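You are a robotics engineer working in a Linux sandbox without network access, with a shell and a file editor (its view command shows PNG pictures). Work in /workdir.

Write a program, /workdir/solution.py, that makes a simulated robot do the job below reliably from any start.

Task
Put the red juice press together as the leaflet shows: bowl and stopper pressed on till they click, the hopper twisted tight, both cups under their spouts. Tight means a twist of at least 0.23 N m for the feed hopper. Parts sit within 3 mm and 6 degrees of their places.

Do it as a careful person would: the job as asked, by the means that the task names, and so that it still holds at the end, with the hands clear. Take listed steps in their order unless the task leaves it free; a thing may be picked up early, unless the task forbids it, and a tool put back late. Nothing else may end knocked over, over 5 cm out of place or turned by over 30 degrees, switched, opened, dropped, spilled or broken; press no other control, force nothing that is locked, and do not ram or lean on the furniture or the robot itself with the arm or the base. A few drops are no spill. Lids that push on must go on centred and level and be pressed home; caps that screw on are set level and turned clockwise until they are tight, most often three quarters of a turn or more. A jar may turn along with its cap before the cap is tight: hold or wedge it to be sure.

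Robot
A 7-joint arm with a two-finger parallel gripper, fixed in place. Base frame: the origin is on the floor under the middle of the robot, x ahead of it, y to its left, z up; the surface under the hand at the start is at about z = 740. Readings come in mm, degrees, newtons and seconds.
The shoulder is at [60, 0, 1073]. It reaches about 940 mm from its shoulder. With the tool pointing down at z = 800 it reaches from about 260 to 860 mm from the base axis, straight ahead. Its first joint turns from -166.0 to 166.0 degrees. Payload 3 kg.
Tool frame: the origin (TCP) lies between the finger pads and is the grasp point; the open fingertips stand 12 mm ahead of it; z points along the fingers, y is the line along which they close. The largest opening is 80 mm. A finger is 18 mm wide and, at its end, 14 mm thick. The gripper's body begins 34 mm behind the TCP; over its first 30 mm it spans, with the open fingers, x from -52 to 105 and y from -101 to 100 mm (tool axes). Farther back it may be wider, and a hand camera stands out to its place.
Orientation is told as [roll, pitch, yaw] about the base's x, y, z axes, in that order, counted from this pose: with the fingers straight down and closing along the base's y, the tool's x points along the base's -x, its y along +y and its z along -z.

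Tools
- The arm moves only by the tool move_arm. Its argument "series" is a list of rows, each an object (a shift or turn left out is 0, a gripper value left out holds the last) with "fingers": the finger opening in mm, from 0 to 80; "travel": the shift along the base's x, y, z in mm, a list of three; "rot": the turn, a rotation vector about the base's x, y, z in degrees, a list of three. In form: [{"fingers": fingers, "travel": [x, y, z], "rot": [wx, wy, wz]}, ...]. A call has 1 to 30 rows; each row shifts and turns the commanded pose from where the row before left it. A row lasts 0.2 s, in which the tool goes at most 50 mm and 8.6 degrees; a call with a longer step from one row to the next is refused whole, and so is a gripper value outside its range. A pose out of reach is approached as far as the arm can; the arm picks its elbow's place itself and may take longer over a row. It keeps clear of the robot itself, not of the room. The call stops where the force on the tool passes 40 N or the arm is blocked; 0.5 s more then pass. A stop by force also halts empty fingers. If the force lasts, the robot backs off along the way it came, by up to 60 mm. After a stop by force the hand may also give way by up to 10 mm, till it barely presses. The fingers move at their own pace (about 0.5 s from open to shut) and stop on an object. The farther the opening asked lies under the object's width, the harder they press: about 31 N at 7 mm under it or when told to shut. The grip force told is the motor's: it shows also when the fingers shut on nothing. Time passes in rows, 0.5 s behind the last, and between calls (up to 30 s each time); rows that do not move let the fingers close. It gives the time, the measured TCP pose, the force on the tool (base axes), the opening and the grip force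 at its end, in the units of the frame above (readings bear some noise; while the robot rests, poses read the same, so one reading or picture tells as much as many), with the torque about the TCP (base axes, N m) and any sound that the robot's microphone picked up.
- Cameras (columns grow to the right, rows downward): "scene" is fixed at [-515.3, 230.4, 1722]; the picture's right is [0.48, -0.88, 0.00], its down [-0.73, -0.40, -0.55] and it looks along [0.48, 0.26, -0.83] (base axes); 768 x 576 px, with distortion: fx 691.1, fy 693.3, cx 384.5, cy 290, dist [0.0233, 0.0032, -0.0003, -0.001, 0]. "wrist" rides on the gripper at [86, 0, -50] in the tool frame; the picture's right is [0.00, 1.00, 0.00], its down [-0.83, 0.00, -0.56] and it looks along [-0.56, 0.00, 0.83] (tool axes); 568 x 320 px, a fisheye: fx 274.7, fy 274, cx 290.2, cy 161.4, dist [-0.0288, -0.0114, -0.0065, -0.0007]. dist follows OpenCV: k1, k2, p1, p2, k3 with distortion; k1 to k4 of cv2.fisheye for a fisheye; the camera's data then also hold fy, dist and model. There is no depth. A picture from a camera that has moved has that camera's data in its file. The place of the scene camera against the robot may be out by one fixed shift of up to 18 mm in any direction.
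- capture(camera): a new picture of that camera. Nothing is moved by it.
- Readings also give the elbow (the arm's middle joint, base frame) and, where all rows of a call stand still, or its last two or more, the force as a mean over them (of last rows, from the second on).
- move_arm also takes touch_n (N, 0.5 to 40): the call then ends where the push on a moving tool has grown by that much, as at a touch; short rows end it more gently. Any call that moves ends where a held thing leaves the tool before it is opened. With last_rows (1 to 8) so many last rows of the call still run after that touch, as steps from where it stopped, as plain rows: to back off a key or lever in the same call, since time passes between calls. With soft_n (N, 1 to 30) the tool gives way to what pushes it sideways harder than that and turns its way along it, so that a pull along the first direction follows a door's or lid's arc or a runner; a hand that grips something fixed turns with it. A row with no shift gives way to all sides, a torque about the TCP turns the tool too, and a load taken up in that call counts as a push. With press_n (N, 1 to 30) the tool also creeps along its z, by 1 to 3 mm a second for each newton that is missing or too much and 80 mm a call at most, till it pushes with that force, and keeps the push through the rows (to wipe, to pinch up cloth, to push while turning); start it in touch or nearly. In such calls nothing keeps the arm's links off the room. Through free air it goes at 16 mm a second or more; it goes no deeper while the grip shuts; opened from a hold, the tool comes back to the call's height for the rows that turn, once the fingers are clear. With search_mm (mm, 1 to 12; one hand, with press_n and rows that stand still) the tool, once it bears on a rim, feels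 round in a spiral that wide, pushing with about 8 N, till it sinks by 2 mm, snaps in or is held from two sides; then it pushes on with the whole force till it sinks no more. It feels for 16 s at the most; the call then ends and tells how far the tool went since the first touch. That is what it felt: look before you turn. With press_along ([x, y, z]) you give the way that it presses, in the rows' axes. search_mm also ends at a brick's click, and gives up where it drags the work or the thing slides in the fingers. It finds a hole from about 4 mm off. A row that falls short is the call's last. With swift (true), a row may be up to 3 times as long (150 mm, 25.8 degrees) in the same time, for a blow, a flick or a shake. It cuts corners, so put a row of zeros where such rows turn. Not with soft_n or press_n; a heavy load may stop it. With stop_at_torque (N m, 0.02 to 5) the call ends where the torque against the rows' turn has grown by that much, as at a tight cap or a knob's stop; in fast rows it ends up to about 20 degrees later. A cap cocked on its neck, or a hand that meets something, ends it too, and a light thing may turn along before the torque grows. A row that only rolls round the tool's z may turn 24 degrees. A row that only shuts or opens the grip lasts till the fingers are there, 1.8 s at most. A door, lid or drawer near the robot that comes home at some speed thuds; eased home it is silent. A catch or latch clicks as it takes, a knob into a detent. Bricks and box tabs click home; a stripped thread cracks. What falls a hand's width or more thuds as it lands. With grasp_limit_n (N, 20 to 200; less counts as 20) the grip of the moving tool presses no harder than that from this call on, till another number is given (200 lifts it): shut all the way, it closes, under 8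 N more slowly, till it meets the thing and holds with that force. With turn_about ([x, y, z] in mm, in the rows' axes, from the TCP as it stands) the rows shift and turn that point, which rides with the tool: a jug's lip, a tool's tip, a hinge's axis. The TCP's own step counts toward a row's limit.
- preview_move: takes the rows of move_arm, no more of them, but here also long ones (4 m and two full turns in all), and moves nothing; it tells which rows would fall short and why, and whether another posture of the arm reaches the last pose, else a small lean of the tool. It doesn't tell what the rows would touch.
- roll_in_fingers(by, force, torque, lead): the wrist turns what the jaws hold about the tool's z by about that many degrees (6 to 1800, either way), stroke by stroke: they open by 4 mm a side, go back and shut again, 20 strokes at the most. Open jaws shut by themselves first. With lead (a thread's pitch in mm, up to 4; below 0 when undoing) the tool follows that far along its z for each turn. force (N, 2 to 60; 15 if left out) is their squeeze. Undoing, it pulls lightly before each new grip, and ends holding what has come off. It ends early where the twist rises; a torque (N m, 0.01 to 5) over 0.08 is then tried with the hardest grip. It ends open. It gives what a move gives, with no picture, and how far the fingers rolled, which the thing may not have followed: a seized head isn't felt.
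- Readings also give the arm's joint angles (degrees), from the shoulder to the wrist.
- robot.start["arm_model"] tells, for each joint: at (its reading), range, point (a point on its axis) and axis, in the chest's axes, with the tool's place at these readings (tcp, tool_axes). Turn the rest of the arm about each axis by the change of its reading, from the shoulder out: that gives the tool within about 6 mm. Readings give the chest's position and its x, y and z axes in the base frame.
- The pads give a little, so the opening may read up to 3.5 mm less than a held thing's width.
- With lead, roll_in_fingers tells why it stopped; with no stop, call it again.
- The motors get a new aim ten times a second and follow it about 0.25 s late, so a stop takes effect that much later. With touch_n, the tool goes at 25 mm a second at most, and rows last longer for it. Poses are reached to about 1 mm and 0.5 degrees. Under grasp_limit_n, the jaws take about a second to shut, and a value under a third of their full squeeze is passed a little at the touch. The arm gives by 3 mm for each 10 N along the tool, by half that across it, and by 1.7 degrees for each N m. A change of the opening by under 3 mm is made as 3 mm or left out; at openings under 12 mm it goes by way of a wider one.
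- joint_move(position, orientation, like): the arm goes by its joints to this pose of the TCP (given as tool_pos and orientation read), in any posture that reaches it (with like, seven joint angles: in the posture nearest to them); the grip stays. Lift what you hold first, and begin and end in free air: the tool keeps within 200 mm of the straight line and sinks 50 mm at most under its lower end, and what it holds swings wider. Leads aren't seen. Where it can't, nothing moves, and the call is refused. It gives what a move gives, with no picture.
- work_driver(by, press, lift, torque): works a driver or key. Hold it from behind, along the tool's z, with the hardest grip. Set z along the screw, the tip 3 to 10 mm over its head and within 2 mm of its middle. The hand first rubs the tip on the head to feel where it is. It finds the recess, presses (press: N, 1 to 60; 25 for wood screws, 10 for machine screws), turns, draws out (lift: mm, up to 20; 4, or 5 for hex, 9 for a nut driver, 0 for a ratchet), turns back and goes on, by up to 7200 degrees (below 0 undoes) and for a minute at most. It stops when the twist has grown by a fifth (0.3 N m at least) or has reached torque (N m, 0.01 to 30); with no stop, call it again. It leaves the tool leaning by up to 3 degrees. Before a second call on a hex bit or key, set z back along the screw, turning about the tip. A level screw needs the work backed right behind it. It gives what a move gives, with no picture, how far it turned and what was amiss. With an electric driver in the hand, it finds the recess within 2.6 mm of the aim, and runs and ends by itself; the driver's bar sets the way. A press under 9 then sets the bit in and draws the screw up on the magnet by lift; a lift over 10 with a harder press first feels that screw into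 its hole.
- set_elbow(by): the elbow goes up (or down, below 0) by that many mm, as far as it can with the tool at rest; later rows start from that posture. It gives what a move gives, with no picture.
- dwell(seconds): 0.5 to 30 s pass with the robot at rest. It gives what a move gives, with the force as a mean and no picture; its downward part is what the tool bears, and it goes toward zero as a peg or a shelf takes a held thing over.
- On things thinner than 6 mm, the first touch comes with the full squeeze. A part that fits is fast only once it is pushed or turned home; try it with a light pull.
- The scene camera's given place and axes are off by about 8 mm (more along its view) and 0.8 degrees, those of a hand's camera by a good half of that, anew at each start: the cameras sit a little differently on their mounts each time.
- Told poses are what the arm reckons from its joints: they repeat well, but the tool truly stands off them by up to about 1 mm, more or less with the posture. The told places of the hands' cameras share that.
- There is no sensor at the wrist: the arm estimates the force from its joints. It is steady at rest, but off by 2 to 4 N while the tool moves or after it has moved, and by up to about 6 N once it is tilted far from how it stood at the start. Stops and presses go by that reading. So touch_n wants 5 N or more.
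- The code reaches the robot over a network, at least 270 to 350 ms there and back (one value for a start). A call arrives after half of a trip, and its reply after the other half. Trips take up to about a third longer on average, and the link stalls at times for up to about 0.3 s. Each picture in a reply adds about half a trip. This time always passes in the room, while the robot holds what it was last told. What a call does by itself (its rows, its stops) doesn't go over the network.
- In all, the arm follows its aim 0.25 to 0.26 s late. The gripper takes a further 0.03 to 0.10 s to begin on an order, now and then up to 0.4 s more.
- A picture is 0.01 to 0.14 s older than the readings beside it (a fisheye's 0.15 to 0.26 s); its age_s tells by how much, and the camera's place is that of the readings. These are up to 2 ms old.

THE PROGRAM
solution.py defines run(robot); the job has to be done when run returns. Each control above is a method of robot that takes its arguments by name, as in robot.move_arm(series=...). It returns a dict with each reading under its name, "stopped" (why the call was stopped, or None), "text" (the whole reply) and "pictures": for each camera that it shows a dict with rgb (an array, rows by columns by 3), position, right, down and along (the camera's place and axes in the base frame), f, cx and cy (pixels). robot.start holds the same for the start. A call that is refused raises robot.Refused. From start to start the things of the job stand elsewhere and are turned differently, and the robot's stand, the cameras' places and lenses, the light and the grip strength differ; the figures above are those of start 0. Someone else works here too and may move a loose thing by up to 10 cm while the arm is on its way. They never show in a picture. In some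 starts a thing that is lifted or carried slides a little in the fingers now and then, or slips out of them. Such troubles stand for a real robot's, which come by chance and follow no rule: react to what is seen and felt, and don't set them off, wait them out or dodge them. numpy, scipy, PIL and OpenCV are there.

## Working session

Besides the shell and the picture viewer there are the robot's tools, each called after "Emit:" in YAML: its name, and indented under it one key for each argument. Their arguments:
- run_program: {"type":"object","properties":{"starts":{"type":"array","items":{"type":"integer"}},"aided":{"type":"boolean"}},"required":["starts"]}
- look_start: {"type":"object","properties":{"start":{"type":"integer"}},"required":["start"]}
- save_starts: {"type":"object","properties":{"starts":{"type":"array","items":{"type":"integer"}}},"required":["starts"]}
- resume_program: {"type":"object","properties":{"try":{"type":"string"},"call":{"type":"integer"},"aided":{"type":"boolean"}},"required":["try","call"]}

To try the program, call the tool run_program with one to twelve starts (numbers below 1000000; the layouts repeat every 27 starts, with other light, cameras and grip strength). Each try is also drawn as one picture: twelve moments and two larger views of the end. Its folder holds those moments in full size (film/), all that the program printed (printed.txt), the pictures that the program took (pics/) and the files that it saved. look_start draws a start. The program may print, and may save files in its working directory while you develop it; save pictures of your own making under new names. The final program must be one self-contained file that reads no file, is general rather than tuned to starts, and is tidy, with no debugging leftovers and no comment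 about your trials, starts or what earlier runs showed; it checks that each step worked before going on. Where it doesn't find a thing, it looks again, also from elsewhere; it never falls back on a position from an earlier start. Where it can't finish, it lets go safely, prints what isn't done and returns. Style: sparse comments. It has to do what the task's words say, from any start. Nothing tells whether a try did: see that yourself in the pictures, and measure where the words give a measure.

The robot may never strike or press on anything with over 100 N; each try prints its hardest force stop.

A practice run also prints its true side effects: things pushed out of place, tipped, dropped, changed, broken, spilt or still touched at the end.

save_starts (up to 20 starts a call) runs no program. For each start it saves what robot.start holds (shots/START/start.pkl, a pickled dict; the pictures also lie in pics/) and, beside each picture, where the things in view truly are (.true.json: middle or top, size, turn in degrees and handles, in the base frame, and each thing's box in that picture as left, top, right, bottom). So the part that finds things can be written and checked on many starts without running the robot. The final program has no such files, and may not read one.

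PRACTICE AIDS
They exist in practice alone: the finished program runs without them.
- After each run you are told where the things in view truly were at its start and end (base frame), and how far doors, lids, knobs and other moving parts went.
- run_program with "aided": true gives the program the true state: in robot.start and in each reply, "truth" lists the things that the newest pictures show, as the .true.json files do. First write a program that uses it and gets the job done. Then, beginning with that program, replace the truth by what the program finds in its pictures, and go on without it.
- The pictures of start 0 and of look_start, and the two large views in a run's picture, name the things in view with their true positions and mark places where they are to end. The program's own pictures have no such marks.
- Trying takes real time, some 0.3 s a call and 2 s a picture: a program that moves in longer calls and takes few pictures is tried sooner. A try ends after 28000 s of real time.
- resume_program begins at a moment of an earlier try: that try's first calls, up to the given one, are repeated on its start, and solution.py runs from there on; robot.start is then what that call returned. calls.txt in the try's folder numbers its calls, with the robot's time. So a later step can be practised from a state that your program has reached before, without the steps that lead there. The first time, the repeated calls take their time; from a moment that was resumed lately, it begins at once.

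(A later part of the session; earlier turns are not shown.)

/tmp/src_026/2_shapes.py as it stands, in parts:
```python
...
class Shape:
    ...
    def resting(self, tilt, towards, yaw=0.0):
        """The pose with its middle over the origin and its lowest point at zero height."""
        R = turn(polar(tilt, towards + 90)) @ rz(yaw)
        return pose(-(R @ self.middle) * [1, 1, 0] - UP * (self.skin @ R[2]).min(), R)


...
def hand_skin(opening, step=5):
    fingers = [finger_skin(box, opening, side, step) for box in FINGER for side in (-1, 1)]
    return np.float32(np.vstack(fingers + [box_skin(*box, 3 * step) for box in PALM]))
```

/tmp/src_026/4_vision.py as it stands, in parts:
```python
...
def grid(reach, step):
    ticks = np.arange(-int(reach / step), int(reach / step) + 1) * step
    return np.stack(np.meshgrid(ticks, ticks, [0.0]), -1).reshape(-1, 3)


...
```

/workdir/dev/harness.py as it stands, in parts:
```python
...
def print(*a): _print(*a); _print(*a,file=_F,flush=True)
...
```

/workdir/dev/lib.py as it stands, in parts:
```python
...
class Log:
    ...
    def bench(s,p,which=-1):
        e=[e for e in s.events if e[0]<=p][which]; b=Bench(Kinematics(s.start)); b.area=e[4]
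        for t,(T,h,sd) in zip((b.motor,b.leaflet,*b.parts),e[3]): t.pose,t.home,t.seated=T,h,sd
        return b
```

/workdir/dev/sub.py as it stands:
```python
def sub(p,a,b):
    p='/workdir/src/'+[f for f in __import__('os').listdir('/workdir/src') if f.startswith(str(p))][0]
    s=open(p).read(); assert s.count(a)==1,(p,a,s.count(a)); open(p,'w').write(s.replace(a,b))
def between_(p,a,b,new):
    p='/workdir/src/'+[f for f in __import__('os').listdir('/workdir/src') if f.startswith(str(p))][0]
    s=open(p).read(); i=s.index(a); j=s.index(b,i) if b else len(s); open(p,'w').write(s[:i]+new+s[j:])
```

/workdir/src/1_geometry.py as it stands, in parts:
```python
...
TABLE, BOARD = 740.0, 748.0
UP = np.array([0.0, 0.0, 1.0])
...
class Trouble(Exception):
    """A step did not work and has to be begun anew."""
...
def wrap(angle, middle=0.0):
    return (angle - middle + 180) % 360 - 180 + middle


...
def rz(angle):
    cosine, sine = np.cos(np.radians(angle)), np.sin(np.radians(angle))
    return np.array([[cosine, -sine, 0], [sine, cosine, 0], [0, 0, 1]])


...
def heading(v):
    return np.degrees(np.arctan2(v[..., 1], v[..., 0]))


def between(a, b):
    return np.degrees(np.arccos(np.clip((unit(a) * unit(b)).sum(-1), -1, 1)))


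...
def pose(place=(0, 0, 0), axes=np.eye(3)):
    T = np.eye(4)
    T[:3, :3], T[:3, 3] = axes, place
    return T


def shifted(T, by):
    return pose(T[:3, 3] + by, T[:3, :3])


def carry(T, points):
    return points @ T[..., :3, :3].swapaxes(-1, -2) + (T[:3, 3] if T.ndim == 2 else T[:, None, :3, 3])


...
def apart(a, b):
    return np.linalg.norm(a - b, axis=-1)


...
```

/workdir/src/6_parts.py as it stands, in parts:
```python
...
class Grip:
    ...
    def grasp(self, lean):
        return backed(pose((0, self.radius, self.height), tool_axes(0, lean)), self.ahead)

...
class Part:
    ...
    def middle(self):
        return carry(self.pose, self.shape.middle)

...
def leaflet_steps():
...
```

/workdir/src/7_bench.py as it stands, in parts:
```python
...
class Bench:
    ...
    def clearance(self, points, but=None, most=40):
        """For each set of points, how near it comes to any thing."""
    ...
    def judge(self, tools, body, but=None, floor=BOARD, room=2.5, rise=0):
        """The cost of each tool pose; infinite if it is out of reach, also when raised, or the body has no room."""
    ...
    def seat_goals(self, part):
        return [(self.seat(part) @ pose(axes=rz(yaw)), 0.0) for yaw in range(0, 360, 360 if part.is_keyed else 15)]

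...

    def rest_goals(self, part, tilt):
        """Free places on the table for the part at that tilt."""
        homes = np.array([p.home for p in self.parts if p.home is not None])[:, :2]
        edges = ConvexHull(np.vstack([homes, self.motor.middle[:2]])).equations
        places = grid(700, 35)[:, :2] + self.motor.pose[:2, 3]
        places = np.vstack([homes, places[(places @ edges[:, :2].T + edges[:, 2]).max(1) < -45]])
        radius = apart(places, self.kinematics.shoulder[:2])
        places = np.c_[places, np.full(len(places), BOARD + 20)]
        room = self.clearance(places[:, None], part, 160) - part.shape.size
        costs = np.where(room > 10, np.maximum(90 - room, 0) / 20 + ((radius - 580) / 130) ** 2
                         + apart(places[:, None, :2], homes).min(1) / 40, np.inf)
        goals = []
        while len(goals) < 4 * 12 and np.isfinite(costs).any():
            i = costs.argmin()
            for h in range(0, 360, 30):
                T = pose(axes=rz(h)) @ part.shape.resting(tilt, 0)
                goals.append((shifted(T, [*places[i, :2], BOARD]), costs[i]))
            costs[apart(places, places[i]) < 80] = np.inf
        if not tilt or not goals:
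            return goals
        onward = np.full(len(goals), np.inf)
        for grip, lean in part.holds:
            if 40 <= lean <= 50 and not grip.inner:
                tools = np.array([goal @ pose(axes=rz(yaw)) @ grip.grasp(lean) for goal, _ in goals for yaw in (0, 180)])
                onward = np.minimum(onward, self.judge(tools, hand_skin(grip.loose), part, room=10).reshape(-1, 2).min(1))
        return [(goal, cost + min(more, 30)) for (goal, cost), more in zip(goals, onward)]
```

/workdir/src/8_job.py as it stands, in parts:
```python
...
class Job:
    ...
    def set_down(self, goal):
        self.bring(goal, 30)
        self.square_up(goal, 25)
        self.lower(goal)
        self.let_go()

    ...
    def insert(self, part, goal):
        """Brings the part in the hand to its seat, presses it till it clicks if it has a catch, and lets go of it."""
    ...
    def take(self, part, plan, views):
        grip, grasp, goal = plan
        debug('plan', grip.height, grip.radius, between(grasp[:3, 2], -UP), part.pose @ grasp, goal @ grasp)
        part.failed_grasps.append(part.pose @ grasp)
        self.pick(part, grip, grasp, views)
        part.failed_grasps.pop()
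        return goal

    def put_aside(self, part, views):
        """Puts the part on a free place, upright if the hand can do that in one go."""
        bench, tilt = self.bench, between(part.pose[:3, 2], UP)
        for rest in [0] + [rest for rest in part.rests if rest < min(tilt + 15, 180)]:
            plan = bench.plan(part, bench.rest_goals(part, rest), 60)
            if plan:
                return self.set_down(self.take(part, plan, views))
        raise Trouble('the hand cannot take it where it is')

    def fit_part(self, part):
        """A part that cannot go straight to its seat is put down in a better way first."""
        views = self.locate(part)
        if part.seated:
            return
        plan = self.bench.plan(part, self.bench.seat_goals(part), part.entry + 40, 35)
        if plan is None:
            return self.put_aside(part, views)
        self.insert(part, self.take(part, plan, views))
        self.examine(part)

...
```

```bash
cd /workdir; cat > /tmp/e6.py <<'E'
exec(open('/workdir/dev/sub.py').read())
between_(7,"    def rest_goals(self, part, tilt):",None,'''    def free_places(self, part):
        """A few places on the table with room for the part, and their costs."""
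        homes = np.array([p.home for p in self.parts if p.home is not None])[:, :2]
        edges = ConvexHull(np.vstack([homes, self.motor.middle[:2]])).equations
        places = grid(700, 35)[:, :2] + self.motor.pose[:2, 3]
        places = np.vstack([homes, places[(places @ edges[:, :2].T + edges[:, 2]).max(1) < -45]])
        room = self.clearance(np.insert(places, 2, BOARD + 20, 1)[:, None], part, 160) - part.shape.size
        costs = np.where(room > 10, np.maximum(90 - room, 0) / 20 + apart(places[:, None], homes).min(1) / 40
                         + ((apart(places, self.kinematics.shoulder[:2]) - 580) / 130) ** 2, np.inf)
        for _ in range(4):
            if np.isfinite(costs).any():
                best = costs.argmin()
                yield np.r_[places[best], BOARD], costs[best]
                costs[apart(places, places[best]) < 80] = np.inf

    def rest_goals(self, part, tilt, short=0):
        """Poses on the table at that tilt, or so far short of it; a lying part should lie handy for being set up."""
        spots = [(pose(place, rz(h)), cost) for place, cost in self.free_places(part) for h in range(0, 360, 30)]
        onward = np.full(len(spots), 30.0 if tilt else 0.0)
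        for grip, lean in part.holds:
            if tilt and spots and 40 <= lean <= 50 and not grip.inner:
                lying = [part.shape.resting(tilt, 0, yaw) @ grip.grasp(lean) for yaw in (0, 180)]
                costs = self.judge(np.array([spot @ tool for spot, _ in spots for tool in lying]), hand_skin(grip.loose), part, TABLE + 6, 10, 120)
                onward = np.minimum(onward, costs.reshape(-1, 2).min(1))
        return [(spot @ part.shape.resting(tilt + short, 0), cost + more) for (spot, cost), more in zip(spots, onward)]

    def plan_aside(self, part):
        """A plan for putting the part down, upright or as near to that as the hand can turn it in one go."""
        tilt = between(part.pose[:3, 2], UP)
        rests = [(0, 0), (0, 11)] + [(rest, short) for rest in part.rests for short in (0, 12, 24) if rest + short < min(tilt + 15, 180)]
        return next(filter(None, (self.plan(part, self.rest_goals(part, *rest), 60) for rest in rests)), None)
''')
between_(8,"    def put_aside(self, part, views):","    def fit_part",'''    def put_aside(self, part, views):
        plan = self.bench.plan_aside(part)
        if plan is None:
            raise Trouble('the hand cannot take it where it is')
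        self.set_down(self.take(part, plan, views))

''')
E
python /tmp/e6.py; cat > dev/t24.py <<'E'
exec(open('/workdir/dev/lib.py').read())
rng=np.random.default_rng(int(sys.argv[1])); names=sys.argv[2].split(','); shared=None
for run in sys.argv[3:]:
    L=Log(run)
    for k,name in enumerate(p.name for p in leaflet_steps()):
        if name not in names: continue
        es=[e for e in L.events if e[1][:2]==['locate',name]]
        if not es: continue
        for rest in leaflet_steps()[k].rests:
            b=L.bench(es[0][0]-1); part=b.parts[k]; shared=shared or {}
            part.__dict__.update(shared.setdefault(name,dict(holds=part.holds,grips=part.grips)))
            c=carry(es[0][1][2],part.shape.middle); h=rng.uniform(0,360); part.pose=shifted(part.shape.resting(rest,h),[*c[:2],BOARD]); out=[]; t=time.time()
            for step in range(5):
                if b.plan(part,b.seat_goals(part),part.entry+40,35): out.append('DIRECT'); break
                pl=b.plan_aside(part)
                if not pl: out.append('STUCK'); break
                g,gr,goal=pl; tl=between(goal[:3,2],UP); r=min((0,*part.rests),key=lambda r:abs(r-tl)); out.append(f'{tl:.0f}(g{g.height:.0f},{between((part.pose@gr)[:3,2],-UP):.0f}>{between((goal@gr)[:3,2],-UP):.0f})')
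                part.pose=shifted(part.shape.resting(r,heading(goal[:3,2])),[*carry(goal,part.shape.middle)[:2],BOARD])
            print(run,name,rest,'r',round(float(apart(c[:2],b.kinematics.shoulder[:2]))),'h',round(wrap(h-heading(c))),*out,f'{time.time()-t:.0f}s',flush=True)
E
python dev/t24.py 1 stopper 035_start71 035_start54 035_start56 026_start1 026_start3 026_start4
```

```text
035_start71 stopper 90 r 715 h -146 STUCK 1s
035_start71 stopper 180 r 715 h 12 STUCK 3s
035_start54 stopper 90 r 560 h -50 STUCK 1s
035_start54 stopper 180 r 560 h -120 STUCK 3s
035_start56 stopper 90 r 756 h 40 STUCK 1s
035_start56 stopper 180 r 756 h 80 102(g12,30>48) STUCK 3s
026_start1 stopper 90 r 665 h -121 STUCK 1s
026_start1 stopper 180 r 665 h 89 STUCK 3s
026_start3 stopper 90 r 746 h 116 STUCK 1s
026_start3 stopper 180 r 746 h -72 114(g12,40>35) STUCK 3s
026_start4 stopper 90 r 644 h -77 STUCK 1s
026_start4 stopper 180 r 644 h -154 STUCK 2s
```

```bash
cd /workdir && wc -l src/*.py && cat src/1_geometry.py src/2_shapes.py src/3_models.py
```

```text
  108 src/1_geometry.py
  133 src/2_shapes.py
   38 src/3_models.py
  205 src/4_vision.py
  209 src/5_arm.py
   66 src/6_parts.py
  267 src/7_bench.py
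  584 src/8_job.py
 1610 total
"""Assembles the slow juice press in the leaflet's order. Units: mm, degrees, newtons."""
from collections import Counter
from contextlib import contextmanager
from copy import copy
from functools import cached_property, lru_cache
from itertools import islice, product

import cv2
import numpy as np
from scipy.spatial import ConvexHull
from scipy.spatial.transform import Rotation

TABLE, BOARD = 740.0, 748.0
UP = np.array([0.0, 0.0, 1.0])
FINGERS_DOWN = np.diag([-1.0, 1.0, -1.0])

# The hand in tool axes, as boxes from corner to corner; a finger is measured from its pad.
CAMERA = np.array([[0, -0.8268, -0.5625, 86.2], [1, 0, 0, 0], [0, -0.5625, 0.8268, -49.3], [0, 0, 0, 1]])
FINGER = np.array([((-9, 0, -8), (9, 14, 12)), ((-10, 9, -20), (10, 20, -7)), ((-10.5, 10, -34), (10.5, 25, -20))], float)
PALM = np.array([((-21, -102, -45), (21, 102, -34)), ((-30, -104, -105), (30, 104, -45)), ((-52, -17, -105), (-30, 17, -45)),
                 ((72, -15, -105), (108, 15, -48)), ((30, -8, -110), (72, 8, -72)), ((-55, -88, -180), (55, 55, -105))], float)
# The forearm as balls, so far back from the wrist and so far out along its hinge.
FOREARM, FOREARM_RADIUS = np.array([(0, 0), (0, 45), (0, 85), (70, 80), (140, 55), (210, 15), (290, 0)], float), 55


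class Trouble(Exception):
    """A step did not work and has to be begun anew."""


# ---------------------------------------------------------------- geometry

def unit(v):
    return v / (np.linalg.norm(v, axis=-1, keepdims=True) + 1e-12)


def wrap(angle, middle=0.0):
    return (angle - middle + 180) % 360 - 180 + middle


def turn(vector):
    return Rotation.from_rotvec(np.array(vector, float), degrees=True).as_matrix()


def turn_of(matrix):
    return Rotation.from_matrix(matrix).as_rotvec(degrees=True)


def rz(angle):
    cosine, sine = np.cos(np.radians(angle)), np.sin(np.radians(angle))
    return np.array([[cosine, -sine, 0], [sine, cosine, 0], [0, 0, 1]])


def polar(radius, angle, z=0.0):
    return np.array([radius * np.cos(np.radians(angle)), radius * np.sin(np.radians(angle)), z])


def heading(v):
    return np.degrees(np.arctan2(v[..., 1], v[..., 0]))


def between(a, b):
    return np.degrees(np.arccos(np.clip((unit(a) * unit(b)).sum(-1), -1, 1)))


def swing(a, b):
    """The shortest turn that takes direction a to direction b."""
    return unit(np.cross(a, b)) * np.asarray(between(a, b))[..., None]


def pose(place=(0, 0, 0), axes=np.eye(3)):
    T = np.eye(4)
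    T[:3, :3], T[:3, 3] = axes, place
    return T


def shifted(T, by):
    return pose(T[:3, 3] + by, T[:3, :3])


def carry(T, points):
    return points @ T[..., :3, :3].swapaxes(-1, -2) + (T[:3, 3] if T.ndim == 2 else T[:, None, :3, 3])


def backed(T, by):
    """The tool pose drawn back along its fingers."""
    return T @ pose((0, 0, -by))


def turned(T, angle, about):
    """The pose turned round the upright through a point."""
    return pose(about, rz(angle)) @ pose(-about) @ T


def apart(a, b):
    return np.linalg.norm(a - b, axis=-1)


def tool_axes(yaw, lean=0.0):
    """Fingers down, tipped by lean towards the heading yaw; the camera trails behind."""
    return rz(yaw) @ turn([0, -lean, 0]) @ FINGERS_DOWN


def yaw_and_swing(axes):
    tip = swing(-UP, axes[..., 2])
    return heading(-np.einsum('...ji,...j->...i', turn(tip), axes[..., 0])), tip


inverse = np.linalg.inv


# ---------------------------------------------------------------- shapes

class Shape:
    """A body of lathes (outline in r and z, axis place) and boxes (middle, half size, turn), with a rib's crest."""

    def __init__(self, lathes=(), boxes=(), paint=(), rib=None, clear=False, step=2.5):
        self.lathes = [(np.array(outline, float), np.array([*at, 0.0])) for outline, at in lathes]
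        self.boxes = [(np.array(middle, float), np.array(half, float), turn(by)) for middle, half, by in boxes]
        self.clear, self.step, self.fields, self.cones, self.known = clear, step, [], [], {}
        edges, skin = [], []
        for outline, at in self.lathes:
            inside = np.zeros((760, 400), np.uint8)
            cv2.fillPoly(inside, [np.int32((np.where(outline[:, :1] > 0, outline, outline - [5, 0]) + [0, 30]) * 32)], 1, shift=3)
            self.fields.append((cv2.distanceTransform(1 - inside, cv2.DIST_L2, 5) - cv2.distanceTransform(inside, cv2.DIST_L2, 5)) / 4)
            for before, here, after in zip(np.roll(outline, 1, 0), outline, np.roll(outline, -1, 0)):
                if here[0] > 0 and between(here - before, after - here) > 28:
                    points = circle(*here, step)
                    edges.append(np.c_[at + points, unit(np.cross(UP, points))])
                if after[1] > here[1] + 1 and min(here[0], after[0]) > 0:
                    self.cones.append((*here, *after, at))
                skin += [at + circle(r, z, 7) for r, z in np.linspace(here, after, 2 + int(np.hypot(*(after - here)) / 9))[1:]]
        for middle, half, R in self.boxes:
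            for axis in range(3):
                for signs in ((1, 1), (1, -1), (-1, 1), (-1, -1)):
                    along = np.arange(1.5 - half[axis], half[axis] - 1, step)
                    points = np.roll(np.c_[along, np.tile(signs * np.roll(half, -axis)[1:], (len(along), 1))], axis, 1)
                    edges.append(np.c_[middle + points @ R.T, np.tile(R[:, axis], (len(along), 1))])
            skin.append(middle + box_skin(-half, half, max(8, step)) @ R.T)
        if rib is not None:
            edges.append(np.c_[rib, unit(np.gradient(rib, axis=0))])
            skin.append(rib[::3])
        self.is_round = not self.boxes and rib is None
        self.edges, self.skin = np.vstack(edges), np.vstack(skin)
        self.spots = np.vstack([np.c_[points, np.tile(colour, (len(points), 1))] for colour, points in paint])
        self.middle = np.array([0, 0, (self.skin[:, 2].min() + self.skin[:, 2].max()) / 2])
        self.size = np.linalg.norm(self.skin - self.middle, axis=1).max()
        foot = np.hypot(*self.skin[self.skin[:, 2] < self.skin[:, 2].min() + 0.1, :2].T).max()
        self.least_tilt = 0.65 * np.degrees(np.arcsin((BOARD - TABLE) / (2 * foot)))

    def distance(self, points, opaque=False):
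        """Signed distance to the surface."""
        nearest = np.full(points.shape[:-1], 1e3)
        for (_, at), field in list(zip(self.lathes, self.fields))[int(opaque and self.clear):]:
            r, z = np.hypot(points[..., 0] - at[0], points[..., 1] - at[1]) * 4, (points[..., 2] + 30) * 4
            column, row = np.minimum(r, 399), np.clip(z, 0, 759)
            value = field[(row + 0.5).astype(int), (column + 0.5).astype(int)] + np.hypot(r - column, z - row) / 5
            nearest = np.minimum(nearest, value)
        for middle, half, R in self.boxes:
            out = np.abs((points - middle) @ R) - half
            nearest = np.minimum(nearest, np.linalg.norm(np.maximum(out, 0), axis=-1) + np.minimum(out.max(-1), 0))
        return nearest

    def hides(self, points, eye):
        steps = np.r_[0.8:12:1.2, 12:min(2 * self.size, 140):2.5]
        return (self.distance(points[:, None] + unit(eye - points)[:, None] * steps[:, None], True) < -0.45).any(1)

    def outline(self, eye, every=1):
        """Points and tangents of the edges and silhouettes that are seen from eye."""
        edges = [self.edges]
        for r0, z0, r1, z1, at in self.cones:
            e = eye - at
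            cosine = (r0 + (r1 - r0) * (e[2] - z0) / (z1 - z0)) / (np.hypot(e[0], e[1]) + 1e-9)
            if abs(cosine) < 1:
                count = int(np.hypot(r1 - r0, z1 - z0) / self.step) + 1
                for angle in heading(e) + np.degrees(np.arccos(cosine)) * np.array([-1, 1]):
                    low, high = polar(r0, angle, z0), polar(r1, angle, z1)
                    points = at + low + (np.arange(count)[:, None] + 0.5) / count * (high - low)
                    edges.append(np.c_[points, np.tile(unit(high - low), (count, 1))])
        edges = np.vstack(edges)[::every]
        edges = edges[~self.hides(edges[:, :3], eye)]
        return edges[:, :3], edges[:, 3:]

    def template(self, eye, thinning):
        """A thinned outline and the coloured spots in sight, kept for like viewpoints."""
        side = heading(eye) if self.is_round else 0.0
        key = (round(between(eye - self.middle, UP) / 6), round(np.log(np.linalg.norm(eye - self.middle)) * 4),
               0 if self.is_round else round(heading(eye) / 10))
            seen_from = eye @ rz(side)
            spots = self.spots[~self.hides(self.spots[:, :3], seen_from)]
            self.known[key] = *self.outline(seen_from, max(2, len(self.edges) // 200)), spots[:, :3], spots[:, 3:]
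        points, tangents, spots, colours = (a[::thinning] for a in self.known[key])
        R = rz(side).T
        return points @ R, tangents @ R, spots @ R, colours

    def resting(self, tilt, towards, yaw=0.0):
        """The pose with its middle over the origin and its lowest point at zero height."""
        R = turn(polar(tilt, towards + 90)) @ rz(yaw)
        return pose(-(R @ self.middle) * [1, 1, 0] - UP * (self.skin @ R[2]).min(), R)


def circle(radius, z, step):
    angles = np.linspace(0, 2 * np.pi, int(max(12, 2 * np.pi * radius / step)), endpoint=False)
    return np.c_[radius * np.cos(angles), radius * np.sin(angles), z + 0 * angles]


def box_skin(low, high, step):
    ticks = [np.linspace(a, b, 2 + int((b - a) / step)) for a, b in zip(low, high)]
    points = np.stack(np.meshgrid(*ticks), -1).reshape(-1, 3)
    return points[((points == low) | (points == high)).any(1)]


def lathe(*outline, at=(0, 0)):
    return outline, at


def ring(inner, outer, low, high, at=(0, 0)):
    return lathe((outer, low), (outer, high), (inner, high), (inner, low), at=at)


def bands(*rings, at=(0, 0)):
    return np.vstack([circle(r, z, max(r / 2, 1)) for r, z in rings]) + [*at, 0]


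def helix(radii, low, high, turns):
    share = np.linspace(0, 1, 170)
    return polar(np.interp(share, np.linspace(0, 1, len(radii)), radii), 360 * turns * share, low + (high - low) * share).T


def spoke(radius, angle, z, half):
    return polar(radius, angle, z), half, (0, 0, angle)


def finger_skin(box, opening, side, step):
    return (box_skin(*box, step) + [0, opening / 2, 0]) * [1, side, 1]


@lru_cache
def hand_skin(opening, step=5):
    fingers = [finger_skin(box, opening, side, step) for box in FINGER for side in (-1, 1)]
    return np.float32(np.vstack(fingers + [box_skin(*box, 3 * step) for box in PALM]))

# Colours are log red/green, log blue/green and log brightness.
RED, GREEN, LIME = (0.9, -0.1, -0.82), (-0.42, -0.62, -0.65), (-0.36, -0.3, -0.33)
BROWN, DARK_BROWN, SMOKE = (0.24, -0.16, -1.0), (0.18, -0.12, -1.25), (-0.08, 0.01, -0.4)
WHITE, PALE, SHADED, GREY, BLACK = (-0.01, 0, -0.05), (0, -0.02, -0.3), (0.01, -0.04, -0.62), (-0.01, 0.01, -0.92), (-0.02, 0.03, -1.3)
GREEN_RING, GREY_RING, SOCKET = (-68, -82), (68, -82), polar(80, -130)[:2]
CUP = lathe((0, 0), (25.7, 0), (28.9, 72), (25.5, 72), (22.7, 3.2), (0, 3.2))
BOWL_WALL = lathe((11.5, 0), (56, 0), (56, 81.7), (52.3, 81.7), (52.3, 4.2), (11.5, 4.2))

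MOTOR = Shape([lathe((0, 8), (67, 8), (63, 70), (55.5, 98), (0, 98)),
               lathe((0, 98), (11, 98), (11, 100), (5.5, 100), (5.5, 128), (0, 128)),
               ring(27, 31.8, 14, 19, GREEN_RING), ring(27, 31.8, 14, 19, GREY_RING)],
              [((0, -27, 5), (111.6, 99.6, 3), (0, 0, 0))],
              [(RED, bands((65, 40), (59.5, 84))), (GREEN, bands((29.4, 19), at=GREEN_RING)),
               (GREY, bands((29.4, 19), at=GREY_RING))])
LEAFLET = Shape(boxes=[((0, -14, 133), (210, 1, 151), (-28, 0, 0))], step=8,
                paint=[(WHITE, np.array([(x, 0.53 * z - 87, z) for x in (-204, 204) for z in range(15, 260, 20)], float))])
JUICE_CUP = Shape([CUP], paint=[(LIME, bands((26.5, 18), (27.7, 52)))], clear=True)
PULP_CUP = Shape([CUP], paint=[(GREY, bands((26.5, 18), (27.7, 52), (24.7, 52), (12, 0)))])
PLAIN_BOWL = Shape([BOWL_WALL], paint=[(SMOKE, bands((55.5, 45), (55.5, 70)))], clear=True)
BOWL = Shape([BOWL_WALL, ring(6.5, 9.2, 16, 25, SOCKET)],
             [spoke(74.5, -130, 9.2, (19, 10.2, 6.5)), spoke(74.3, -50, 10, (18.5, 10.5, 6.2))],
             [(SMOKE, bands((55.5, 45))),
              (GREEN, np.vstack([bands((7.5, 25), at=SOCKET), [polar(r, -130, z) for r in (62, 67, 89) for z in (3, 16)]]))],
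             clear=True)
CAGE = Shape([ring(46.5, 51.1, 57.7, 68), ring(46.5, 51.1, 0, 6.4)], paint=[(WHITE, bands((48.6, 68), (48.6, 6), (48.6, 0), (51, 63)))])
STRAINER = Shape([lathe((13, 0), (32.5, 0), (43.5, 64.5), (45.2, 64.5), (45.2, 74), (38.5, 74), (38.5, 64), (30.5, 7.5), (13, 7.5))],
                 paint=[(BROWN, bands((42, 74), (45.2, 69), (22, 7), (22, 0))), (PALE, bands((35.8, 20), (39.9, 45)))])
AUGER_PAINT = [(DARK_BROWN, bands((27.5, 22), (23.5, 38), (16, 50.5), (14, 0))), (SHADED, bands((6.6, 64), (2, 71.5)))]
PLAIN_AUGER = Shape([lathe((0, 0), (23, 0), (28.5, 10), (29, 28), (21.5, 47), (12, 55), (6.6, 56), (6.6, 71), (0, 72))], paint=AUGER_PAINT)
AUGER = Shape([lathe((0, 0), (23.5, 0), (25, 8), (25, 28), (21.7, 38), (17, 48), (11.5, 54), (6.6, 56), (6.6, 70.5), (0, 72))],
              paint=AUGER_PAINT, rib=helix((28.6, 28.7, 30, 26.8, 23), 7.2, 48.2, 2.5))
HOPPER = Shape([lathe((60, 0), (60, 14), (24.5, 13.6), (25, 67.5), (28.5, 74), (24.5, 74), (20.5, 66), (20.5, 9), (56, 9), (56, 0))],
               paint=[(BLACK, bands((50, 14), (35, 14), (24.2, 40), (20, 50), (40, 9)))])
PUSHER = Shape([lathe((0, 0), (18, 0), (19.5, 2.5), (19.5, 58.2), (29.5, 58.2), (29.5, 61), (13.6, 61), (14, 76.8), (11, 80), (0, 80))],
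               paint=[(PALE, bands((22, 61), (7, 80))), (SHADED, bands((19.5, 15), (19.5, 40)))])
STOPPER = Shape([lathe((0, 0), (4.8, 0), (6.1, 7.6), (8.7, 7.6), (9.4, 19.8), (7.2, 22), (0, 22))],
                paint=[(RED, bands((3, 22), (9.1, 14), (5.4, 3.5), (2, 0)))], step=1.0)
```

```bash
cd /workdir && cat src/4_vision.py src/5_arm.py
```

```text
# ---------------------------------------------------------------- vision

class View:
    """A wrist picture. The mount holds the camera's true offset, as a shift and a turn in its own axes."""

    def __init__(self, picture, mount, tool, opening):
        self.lens, self.mount, self.opening = picture, mount, opening
        told = pose(picture['position'], np.array([picture['right'], picture['down'], picture['along']]).T)
        told = 0.6 * told + 0.4 * tool @ CAMERA
        u, _, v = np.linalg.svd(told[:3, :3].T)
        self.told_axes, self.told_place = u @ v, told[:3, 3]
        self.tool = pose(self.told_place, self.told_axes.T) @ inverse(CAMERA)
        smooth = cv2.GaussianBlur(picture['rgb'].astype(np.float32), (0, 0), 0.7)
        self.gx, self.gy = (cv2.Scharr(np.log(smooth + 25), -1, *order) / 32 for order in ((1, 0), (0, 1)))
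        red, green, blue = cv2.split(np.log(smooth + 12))
        light = (red + green + blue) / 3
        self.colour = cv2.merge([red - green - 0.13, blue - green + 0.16, light - np.percentile(light[40:240, 60:500], 85)])
        self.mask_fingers()

    def mask_fingers(self):
        height, width = self.colour.shape[:2]
        self.free, self.maps = np.zeros((height, width), np.uint8), {}
        cv2.circle(self.free, (width // 2, height // 2), int(0.48 * width), 1, -1)
        self.free[[0, 1, -2, -1]] = 0
        for side, box in product((-1, 1), FINGER):
            self.mask(carry(self.tool, finger_skin(box, self.opening, side, 50)))

    def mask(self, points):
        hull = cv2.convexHull(np.int32(np.round(self.project(points))))
        cv2.fillConvexPoly(self.free, hull, 0)
        cv2.polylines(self.free, [hull], True, 0, 3)
        self.maps = {}

    @property
    def place(self):
        return self.told_place + self.mount[:3] @ self.told_axes

    @property
    def axes(self):
        return cv2.Rodrigues(np.radians(self.mount[3:]))[0].T @ self.told_axes

    def pixel(self, q):
        lens, k = self.lens, self.lens['dist']
        r = np.hypot(q[..., 0], q[..., 1]) + 1e-9
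        t = np.minimum(np.arctan2(r, q[..., 2]), 1.4)
        scale = t * np.polyval([k[3], k[2], k[1], k[0], 1], t * t) / r
        return q[..., :2] * scale[..., None] * [lens['f'], lens['fy']] + [lens['cx'], lens['cy']]

    def project(self, points):
        return self.pixel((points - self.place) @ self.axes.T)

    def slopes(self, points):
        """Camera coordinates, pixels, and how the pixels change with the camera coordinates."""
        q = (points - self.place) @ self.axes.T
        uv = self.pixel(q)
        return q, uv, np.stack([self.pixel(q + 0.1 * e) - uv for e in np.eye(3)], -1) * 10

    @staticmethod
    def sample(image, uv):
        uv = uv.astype(np.float32).reshape(-1, uv.shape[-2], 2)
        return cv2.remap(image, uv[..., 0], uv[..., 1], cv2.INTER_LINEAR)

    def edge_maps(self, slack):
        """Edge strength over its surroundings for eight directions, spread by slack pixels."""
        if slack not in self.maps:
            layers = []
            for angle in np.arange(8) * np.pi / 8:
                across, along = (np.sqrt(((self.gx * np.cos(a) + self.gy * np.sin(a)) ** 2).mean(2)) for a in (angle, angle + np.pi / 2))
                strength = np.float32(np.maximum(across - along, 0) ** 2)
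                strength = cv2.dilate(strength / (strength + 0.018 ** 2), np.ones((2 * slack - 1,) * 2))
                layers.append(cv2.GaussianBlur(strength, (0, 0), 0.6 * slack) - 0.7 * cv2.blur(strength, (27, 27)))
            self.maps[slack] = np.float32(layers) * self.free
        return self.maps[slack]


def likeness(seen, colours):
    tolerance = [0.06, 0.06, 0.4] + 0.3 * np.hypot(colours[:, :1], colours[:, 1:2])
    miss = (seen - np.float32(colours)) / np.float32(tolerance)
    return np.exp(-0.5 * np.einsum('...i,...i->...', miss, miss))


def scan(shape, T, shifts, views, slack, most=5):
    """How well the shape matches, in edges and colour, at the pose T moved by each of the shifts."""
    sums, middle = np.zeros((4, len(shifts))), carry(T, shape.middle)
    for view in nearest_views(views, middle, most):
        points, tangents, spots, colours = shape.template(carry(inverse(T), view.place), 1 + (slack > 2))
        q, uv, D = view.slopes(carry(T, np.vstack([points, spots, shape.middle])))
        slide = np.float32(shifts @ view.axes.T)
        moved = np.float32(uv - uv[-1])[:-1] + (slide @ np.float32(D - D[-1])[:-1].reshape(-1, 3).T).reshape(len(shifts), -1, 2)
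        moved = np.int32(moved + np.float32(view.pixel(q[-1] + slide) + 0.5)[:, None])
        height, width = view.free.shape
        cell = np.clip(moved[..., 1], 0, height - 1) * width + np.clip(moved[..., 0], 0, width - 1)
        n, free, weight = len(points), view.free.take(cell), 300 / np.linalg.norm(q[-1])
        along = np.einsum('nij,nj->ni', D[:n], tangents @ T[:3, :3].T @ view.axes.T)
        layer = np.int32(np.rint(heading(along) / 22.5 + 4)) % 8
        sums[0] += weight * view.edge_maps(slack).take(cell[:, :n] + layer * height * width).mean(1)
        sums[1] += weight * free[:, :n].mean(1)
        if len(spots):
            sums[2] += weight * (likeness(view.colour.reshape(-1, 3).take(cell[:, n:], 0), colours) * free[:, n:]).mean(1)
            sums[3] += weight * free[:, n:].mean(1)
    return np.maximum(sums[0], 0) / (sums[1] + 0.3) * (0.1 + sums[2] / (sums[3] + 0.3))


def nearest_views(views, point, most):
    costs = []
    for view in views:
        q = view.axes @ (point - view.place)
        off = np.abs(view.pixel(q) - [view.lens['cx'], view.lens['cy']]) / [290, 185]
        costs.append(np.linalg.norm(q) * (1 + off.max() ** 4) if off.max() < 1 else np.inf)
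    return [views[i] for i in np.argsort(costs)[:most] if np.isfinite(costs[i])]


def best_match(shape, poses, shifts, views, slack):
    scores = np.array([scan(shape, T, shifts, views, slack) for T in poses])
    which, where = np.unravel_index(scores.argmax(), scores.shape)
    return scores[which, where], shifted(poses[which], shifts[where])


def match(shape, T, views):
    return scan(shape, T, np.zeros((1, 3)), views, 2)[0]


def grid(reach, step):
    ticks = np.arange(-int(reach / step), int(reach / step) + 1) * step
    return np.stack(np.meshgrid(ticks, ticks, [0.0]), -1).reshape(-1, 3)


def edge_profiles(view, shape, T, about, frame, reach):
    """Edge candidates across each outline point, and how the point moves with the pose and the mount."""
    points, tangents = shape.outline(carry(inverse(T), view.place))
    points = carry(T, points)
    q, uv, D = view.slopes(points)
    normal = unit(np.einsum('nij,nj->ni', D, tangents @ T[:3, :3].T @ view.axes.T)[:, ::-1] * [1, -1])
    seen = view.sample(view.free, uv)[0] > 0
    if seen.sum() < 8:
        return None
    points, q, uv, D, normal = (a[seen] for a in (points, q, uv, D, normal))
    g = np.einsum('ni,nij->nj', normal, D)
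    G = g @ view.axes
    J = np.c_[G @ frame, np.radians(np.cross(points - about, G)) @ frame, -g, np.radians(np.cross(g, q))]
    offsets = np.arange(-reach - 0.5, reach + 0.6, 0.5)
    line = uv[:, None] + normal[:, None] * offsets[:, None]
    gx, gy, nx, ny = view.sample(view.gx, line), view.sample(view.gy, line), normal[:, :1, None], normal[:, 1:, None]
    across, along = np.sqrt(((gx * nx + gy * ny) ** 2).mean(-1)), np.sqrt(((gx * ny - gy * nx) ** 2).mean(-1))
    a, b, c = across[:, :-2], across[:, 1:-1], across[:, 2:]
    strength = np.where((b >= a) & (b > c), np.maximum(b - along[:, 1:-1], 0), 0) ** 2
    where = offsets[1:-1] + np.clip(0.25 * (a - c) / (a - 2 * b + c - 1e-9), -0.25, 0.25)
    strength = strength / (strength + 0.018 ** 2)
    best = np.argsort(-strength, axis=1)[:, :reach + 1]
    return J, np.take_along_axis(where, best, 1), np.take_along_axis(strength, best, 1)


def fit(shape, T, views, spread, reaches=(8, 3), about=None, frame=np.eye(3)):
    """Moves the shape onto the edges in the views; returns its pose and the share of its outline that is matched.

    The spread says how far it may shift and turn in the frame's axes; six more numbers free the camera mount.
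    """
    spread, random, total, quality = np.array(spread, float) + 1e-4, np.random.default_rng(1), np.zeros(len(spread)), 0.0
    about = carry(T, shape.middle) if about is None else about
    for reach in reaches:
        found = [p for p in (edge_profiles(view, shape, T, about, frame, reach) for view in views) if p]
        if not found:
            return T, 0.0
        J, where, strength = (np.vstack(part) for part in zip(*found))
        J, x = J[:, :len(spread)], np.zeros(len(spread))
        if reach > 3:
            some, offsets = slice(None, None, len(J) // 500 + 1), np.arange(-reach - 1, reach + 1.1, 0.5)
            sigma = np.minimum(spread, 0.6 * reach / (np.sqrt((J ** 2).mean(0)) + 1e-6))
            samples = random.normal(size=(1200, len(x))) * sigma
            for width in np.geomspace(reach / 4 + 0.5, 0.8, 6):
                table = (strength[some, None] * np.exp(-0.5 * ((where[some, None] - offsets[:, None]) / width) ** 2)).max(2)
                cell = np.clip(np.rint((samples @ J[some].T - offsets[0]) * 2), 0, len(offsets) - 1).astype(int)
                score = table[np.arange(len(table)), cell].mean(1) - 0.002 * (((total + samples) / spread) ** 2).sum(1)
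                elite = samples[np.argsort(-score)[:30]]
                x = elite[0]
                samples = elite[random.integers(12, size=1200)] + random.normal(size=(1200, 30)) @ (elite - elite.mean(0)) / 8
                samples[0] = x
        for width in (1.2, 1.2, 1, 1, 1, 0.9, 0.9, 0.8, 0.8, 0.8):
            weights = strength * np.exp(-0.5 * ((where - (J @ x)[:, None]) / width) ** 2)
            best = np.arange(len(J)), weights.argmax(1)
            w, prior = weights[best], 4 / spread ** 2
            x = np.linalg.solve(J.T @ (J * w[:, None]) + np.diag(prior), J.T @ (w * where[best]) - prior * total)
        spin, quality = turn(frame @ x[3:6]), w.mean()
        T = pose(about + frame @ x[:3] + spin @ (T[:3, 3] - about), spin @ T[:3, :3])
        about, total = about + frame @ x[:3], total + x
        if len(x) > 6:
            views[0].mount += x[6:]
    return T, quality


def red_spots(picture, height):
    """Where the larger red patches of a scene picture lie at that height, the largest first."""
    rgb = cv2.GaussianBlur(picture['rgb'].astype(np.float32), (0, 0), 1.5) + 8
    red = np.uint8((rgb[..., 0] > 2.3 * rgb[..., 1]) & (rgb[..., 0] > 45))
    _, _, stats, middles = cv2.connectedComponentsWithStats(red)
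    K = np.array([[picture['f'], 0, picture['cx']], [0, picture['fy'], picture['cy']], [0, 0, 1]])
    spots = []
    for i in 1 + np.argsort(-stats[1:, cv2.CC_STAT_AREA]):
        if stats[i, cv2.CC_STAT_AREA] > 100:
            x, y = cv2.undistortPoints(middles[i].reshape(1, 1, 2), K, np.array(picture['dist'])).ravel()
            ray = np.array([x, y, 1]) @ [picture['right'], picture['down'], picture['along']]
            spots.append(picture['position'] + ray * (height - picture['position'][2]) / ray[2])
    return spots


# ---------------------------------------------------------------- the arm

class Kinematics:
    def __init__(self, start):
        model, chest = start['arm_model'], np.array(start['chest axes']).T
        self.zero, self.range = np.array(model['at']), np.array(model['range'])
        self.points = np.array(model['point']) @ chest.T + start['chest position']
        self.axes = unit(np.array(model['axis']) @ chest.T)
        self.tcp = chest @ model['tcp'] + start['chest position']
        self.tool = chest @ np.array(model['tool_axes']).T
        self.shoulder = self.points[0]

    def forward(self, joints):
        R, t, points, axes = np.tile(np.eye(3), (len(joints), 1, 1)), np.zeros((len(joints), 3)), [], []
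        for point, axis, angle in zip(self.points, self.axes, (joints - self.zero).T):
            points.append(R @ point + t)
            axes.append(R @ axis)
            R = R @ turn(angle[:, None] * axis)
            t = points[-1] - R @ point
        return R @ self.tcp + t, R @ self.tool, np.stack(points, 1), np.stack(axes, 1)

    def links(self, joints):
        tcp, tool, points, axes = self.forward(joints)
        forearm = points[:, 5, None] - FOREARM[:, :1] * axes[:, 4, None] + FOREARM[:, 1:] * axes[:, 5, None]
        return np.concatenate([forearm, tcp[:, None] - tool[:, None, :, 2] * [[200], [250]]], 1)

    def solve(self, poses):
        """Elbow-up postures for the poses, and how many degrees each has to spare (below 0: out of reach)."""
        place, axes = poses[:, :3, 3], poses[:, :3, :3]
        joints = np.tile([0.0, 25, 0, 105, 0, 50, 0], (len(poses), 1))
        joints[:, 0] = heading(place - self.shoulder)
        joints[:, 6] = wrap(joints[:, 0] - yaw_and_swing(axes)[0], -45)
        for step in range(24):
            tcp, tool, points, hinges = self.forward(joints)
            error = np.c_[(place - tcp) / 300, np.radians(turn_of(axes @ tool.transpose(0, 2, 1)))]
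            J = np.concatenate([np.cross(hinges, tcp[:, None] - points) / 300, hinges], 2).transpose(0, 2, 1)
            pull = -np.radians(joints) * [0, 0, 0.5, 0, 0.15, 0, 0] * (step < 18)
            wanted = error[..., None] - J @ pull[..., None]
            move = pull + (J.transpose(0, 2, 1) @ np.linalg.solve(J @ J.transpose(0, 2, 1) + 2e-4 * np.eye(6), wanted))[..., 0]
            joints = joints + np.degrees(move * np.minimum(1, 0.4 / (np.abs(move).max(1, keepdims=True) + 1e-9)))
            joints[:, 3] = np.maximum(joints[:, 3], 30)
        low, high = self.range.T.copy()
        low[3:6], high[4] = (38, -100, 6), 100
        spare = np.minimum(joints - low, high - joints).min(1) - 4
        return joints, np.where(np.linalg.norm(error, axis=1) < 0.005, spare, -90)


class Arm:
    def __init__(self, robot):
        self.robot, self.kinematics = robot, Kinematics(robot.start)
        self.reply, self.held_width, self.snaps, self.popped = robot.start, None, 0, False
        self.aim = self.tool

    @property
    def tool(self):
        axes = Rotation.from_euler('xyz', self.reply['orientation'], degrees=True).as_matrix()
        return pose(self.reply['tool_pos'], axes @ FINGERS_DOWN)

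    @property
    def force(self):
        return np.array(self.reply['ft_force'])

    def bearing(self, place):
        return heading(place - self.kinematics.shoulder)

    def distance(self, place):
        return np.linalg.norm((place - self.kinematics.shoulder)[..., :2], axis=-1)

    def listen(self, reply):
        """A catch snaps as it takes and pops as it opens."""
        heard = str(reply.get('heard'))
        self.snaps += 'snap' in heard
        self.popped |= 'pop' in heard
        return reply

    def capture(self, camera):
        return self.listen(self.robot.capture(camera=camera))['pictures'][camera]

    def note(self, reply):
        self.reply = self.listen(reply)
        if reply['stopped'] or any(key.startswith('out of reach') for key in reply):
            self.aim = self.tool
        if self.held_width is not None and ('left the tool' in str(reply['stopped']) or abs(reply['opening'] - self.held_width) > 2.8):
            self.held_width = None
            raise Trouble('it slipped out of the fingers')
        return reply['stopped']

    def rows_to(self, poses, speed):
        rows, last = [], self.aim
        for T in poses:
            shift, spin = T[:3, 3] - last[:3, 3], turn_of(T[:3, :3] @ last[:3, :3].T)
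            count = int(max(np.linalg.norm(shift) / speed, np.linalg.norm(spin) / 8.5)) + 1
            rows += [{'travel': (shift / count).tolist(), 'rot': (spin / count).tolist()}] * count
            last = T
        return rows

    def move(self, *poses, speed=40, **options):
        """Goes straight from pose to pose; tells why it stopped, if it did."""
        rows = self.rows_to(poses, speed)
        if 'fingers' in options:
            rows[0] = dict(rows[0], fingers=float(options.pop('fingers')))
        self.aim = poses[-1]
        for first in range(0, len(rows), 30):
            if self.note(self.robot.move_arm(series=rows[first:first + 30], **options)):
                break
        return self.reply['stopped']

    def touch(self, place, speed, force=6):
        """Goes straight for the place, without turning; tells whether something stopped it."""
        start, way = self.aim, unit(place - self.aim[:3, 3])
        stopped = self.move(pose(place, start[:3, :3]), speed=speed, touch_n=force)
        if "row's line" in str(stopped):
            self.aim = shifted(start, way * (way @ (self.tool - start)[:3, 3]))
        return bool(stopped)

    def sync(self, tool):
        """In free air the tool stands at its aim, so a reading corrects what is known of that."""
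        share = 0.5 if self.is_at(self.aim, 1.5) else 1.0
        spin = turn(share * turn_of(tool[:3, :3] @ self.aim[:3, :3].T))
        self.aim = pose((self.aim + share * (tool - self.aim))[:3, 3], spin @ self.aim[:3, :3])

    def raise_elbow(self):
        """The elbow drifts sideways over many moves, but the room for the forearm is judged with it up."""
        joints = np.array([self.reply['joint angles'], self.kinematics.solve(self.aim[None])[0][0]])
        elbows = self.kinematics.forward(joints)[2][:, 3]
        # With the upper arm near the vertical, this would turn the shoulder half round.
        if apart(*elbows) > 60 and joints[:, 1].min() > 15:
            self.note(self.robot.set_elbow(by=100))

    def fingers(self, opening):
        """Moves the fingers and waits till they rest."""
        for _ in range(4):
            before = self.reply['opening']
            self.note(self.robot.move_arm(series=[{'fingers': float(opening)}]))
            if min(abs(self.reply['opening'] - before), abs(self.reply['opening'] - opening)) < 0.6:
                break

    def pushing(self):
        """The way to press so that the yielding arm pushes straight down."""
        return unit(polar(-0.08, self.bearing(self.aim[:3, 3]), -1))

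    def press(self, force):
        """Pushes down from a touch, up to that force or till a catch takes, and lets off again."""
        snaps, start, idle = self.snaps, self.aim, self.force[2]
        for _ in range(10):
            missing = min(force + idle, 35) - self.force[2]
            if missing < 2 or self.snaps > snaps or self.move(shifted(self.aim, self.pushing() * min(missing / 2.6, 3)), speed=2):
                break
        debug('pressed', (self.tool - start)[2, 3], self.force, self.snaps > snaps)
        self.move(pose([*start[:2, 3], self.tool[2, 3] + 0.5], start[:3, :3]), speed=5)

    def twist(self, angle, axis, force, torque, pace=3.0):
        """Turns the tool round an upright axis while it presses down; tells whether the torque stopped it."""
        count = int(np.ceil(abs(angle) / pace))
        poses = [turned(self.aim, angle * (i + 1) / count, axis) for i in range(count)]
        stopped = self.move(*poses, press_n=force, press_along=self.pushing().tolist(), stop_at_torque=torque)
        debug('twisted', self.tool, self.force, self.reply['torque'], str(stopped)[:30])
        return 'torque' in str(stopped)

    def ease_off(self):
        """Takes the push off after a twist."""
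        self.move(shifted(self.aim, -self.pushing() * max(self.force[2] - 2, 0.5) / 2.4), speed=5)
        self.aim = self.tool

    def can_follow(self, poses):
        rows = self.rows_to(poses, 400)
        try:
            return 'would fall short' not in self.listen(self.robot.preview_move(series=self.merged(rows)))
        except self.robot.Refused:
            return False

    @staticmethod
    def merged(rows):
        """Joins equal rows into long ones."""
        groups = []
        for row in rows:
            if groups and groups[-1][0] is row:
                groups[-1][1] += 1
            else:
                groups.append([row, 1])
        return [{key: [v * count for v in row[key]] for key in row} for row, count in groups]

    def arc(self, start, goal, fineness=1):
        """Poses on a curve round the shoulder, turning the way that the last joint allows."""
        ends, shoulder = [], self.kinematics.shoulder
        joint7 = self.reply['joint angles'][6]
        for T, middle in ((start, -joint7), (goal, 45)):
            yaw, tip = yaw_and_swing(T[:3, :3])
            bearing = self.bearing(T[:3, 3])
            ends.append(np.r_[self.distance(T[:3, 3]), bearing, T[2, 3], wrap(yaw - bearing, middle), tip])
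        count = int(fineness * (np.abs(ends[1] - ends[0])[:4] / [120, 12, 120, 40]).max()) + 1
        return [pose(polar(*v[:3]) + shoulder * [1, 1, 0], turn(v[4:]) @ tool_axes(v[1] + v[3]))
                for v in np.linspace(*ends, count + 1)[1:]]

    def change_posture(self, T, like=None):
        angles = Rotation.from_matrix(T[:3, :3] @ FINGERS_DOWN).as_euler('xyz', degrees=True)
        options = {} if like is None else {'like': like.tolist()}
        try:
            reply = self.robot.joint_move(position=T[:3, 3].tolist(), orientation=angles.tolist(), **options)
        except self.robot.Refused:
            return False
        self.aim = T
        return not self.note(reply)

    def is_at(self, T, within=4.0):
        return (np.linalg.norm(self.tool[:3, 3] - T[:3, 3]) < within
                and np.linalg.norm(turn_of(self.tool[:3, :3] @ T[:3, :3].T)) < within)
```

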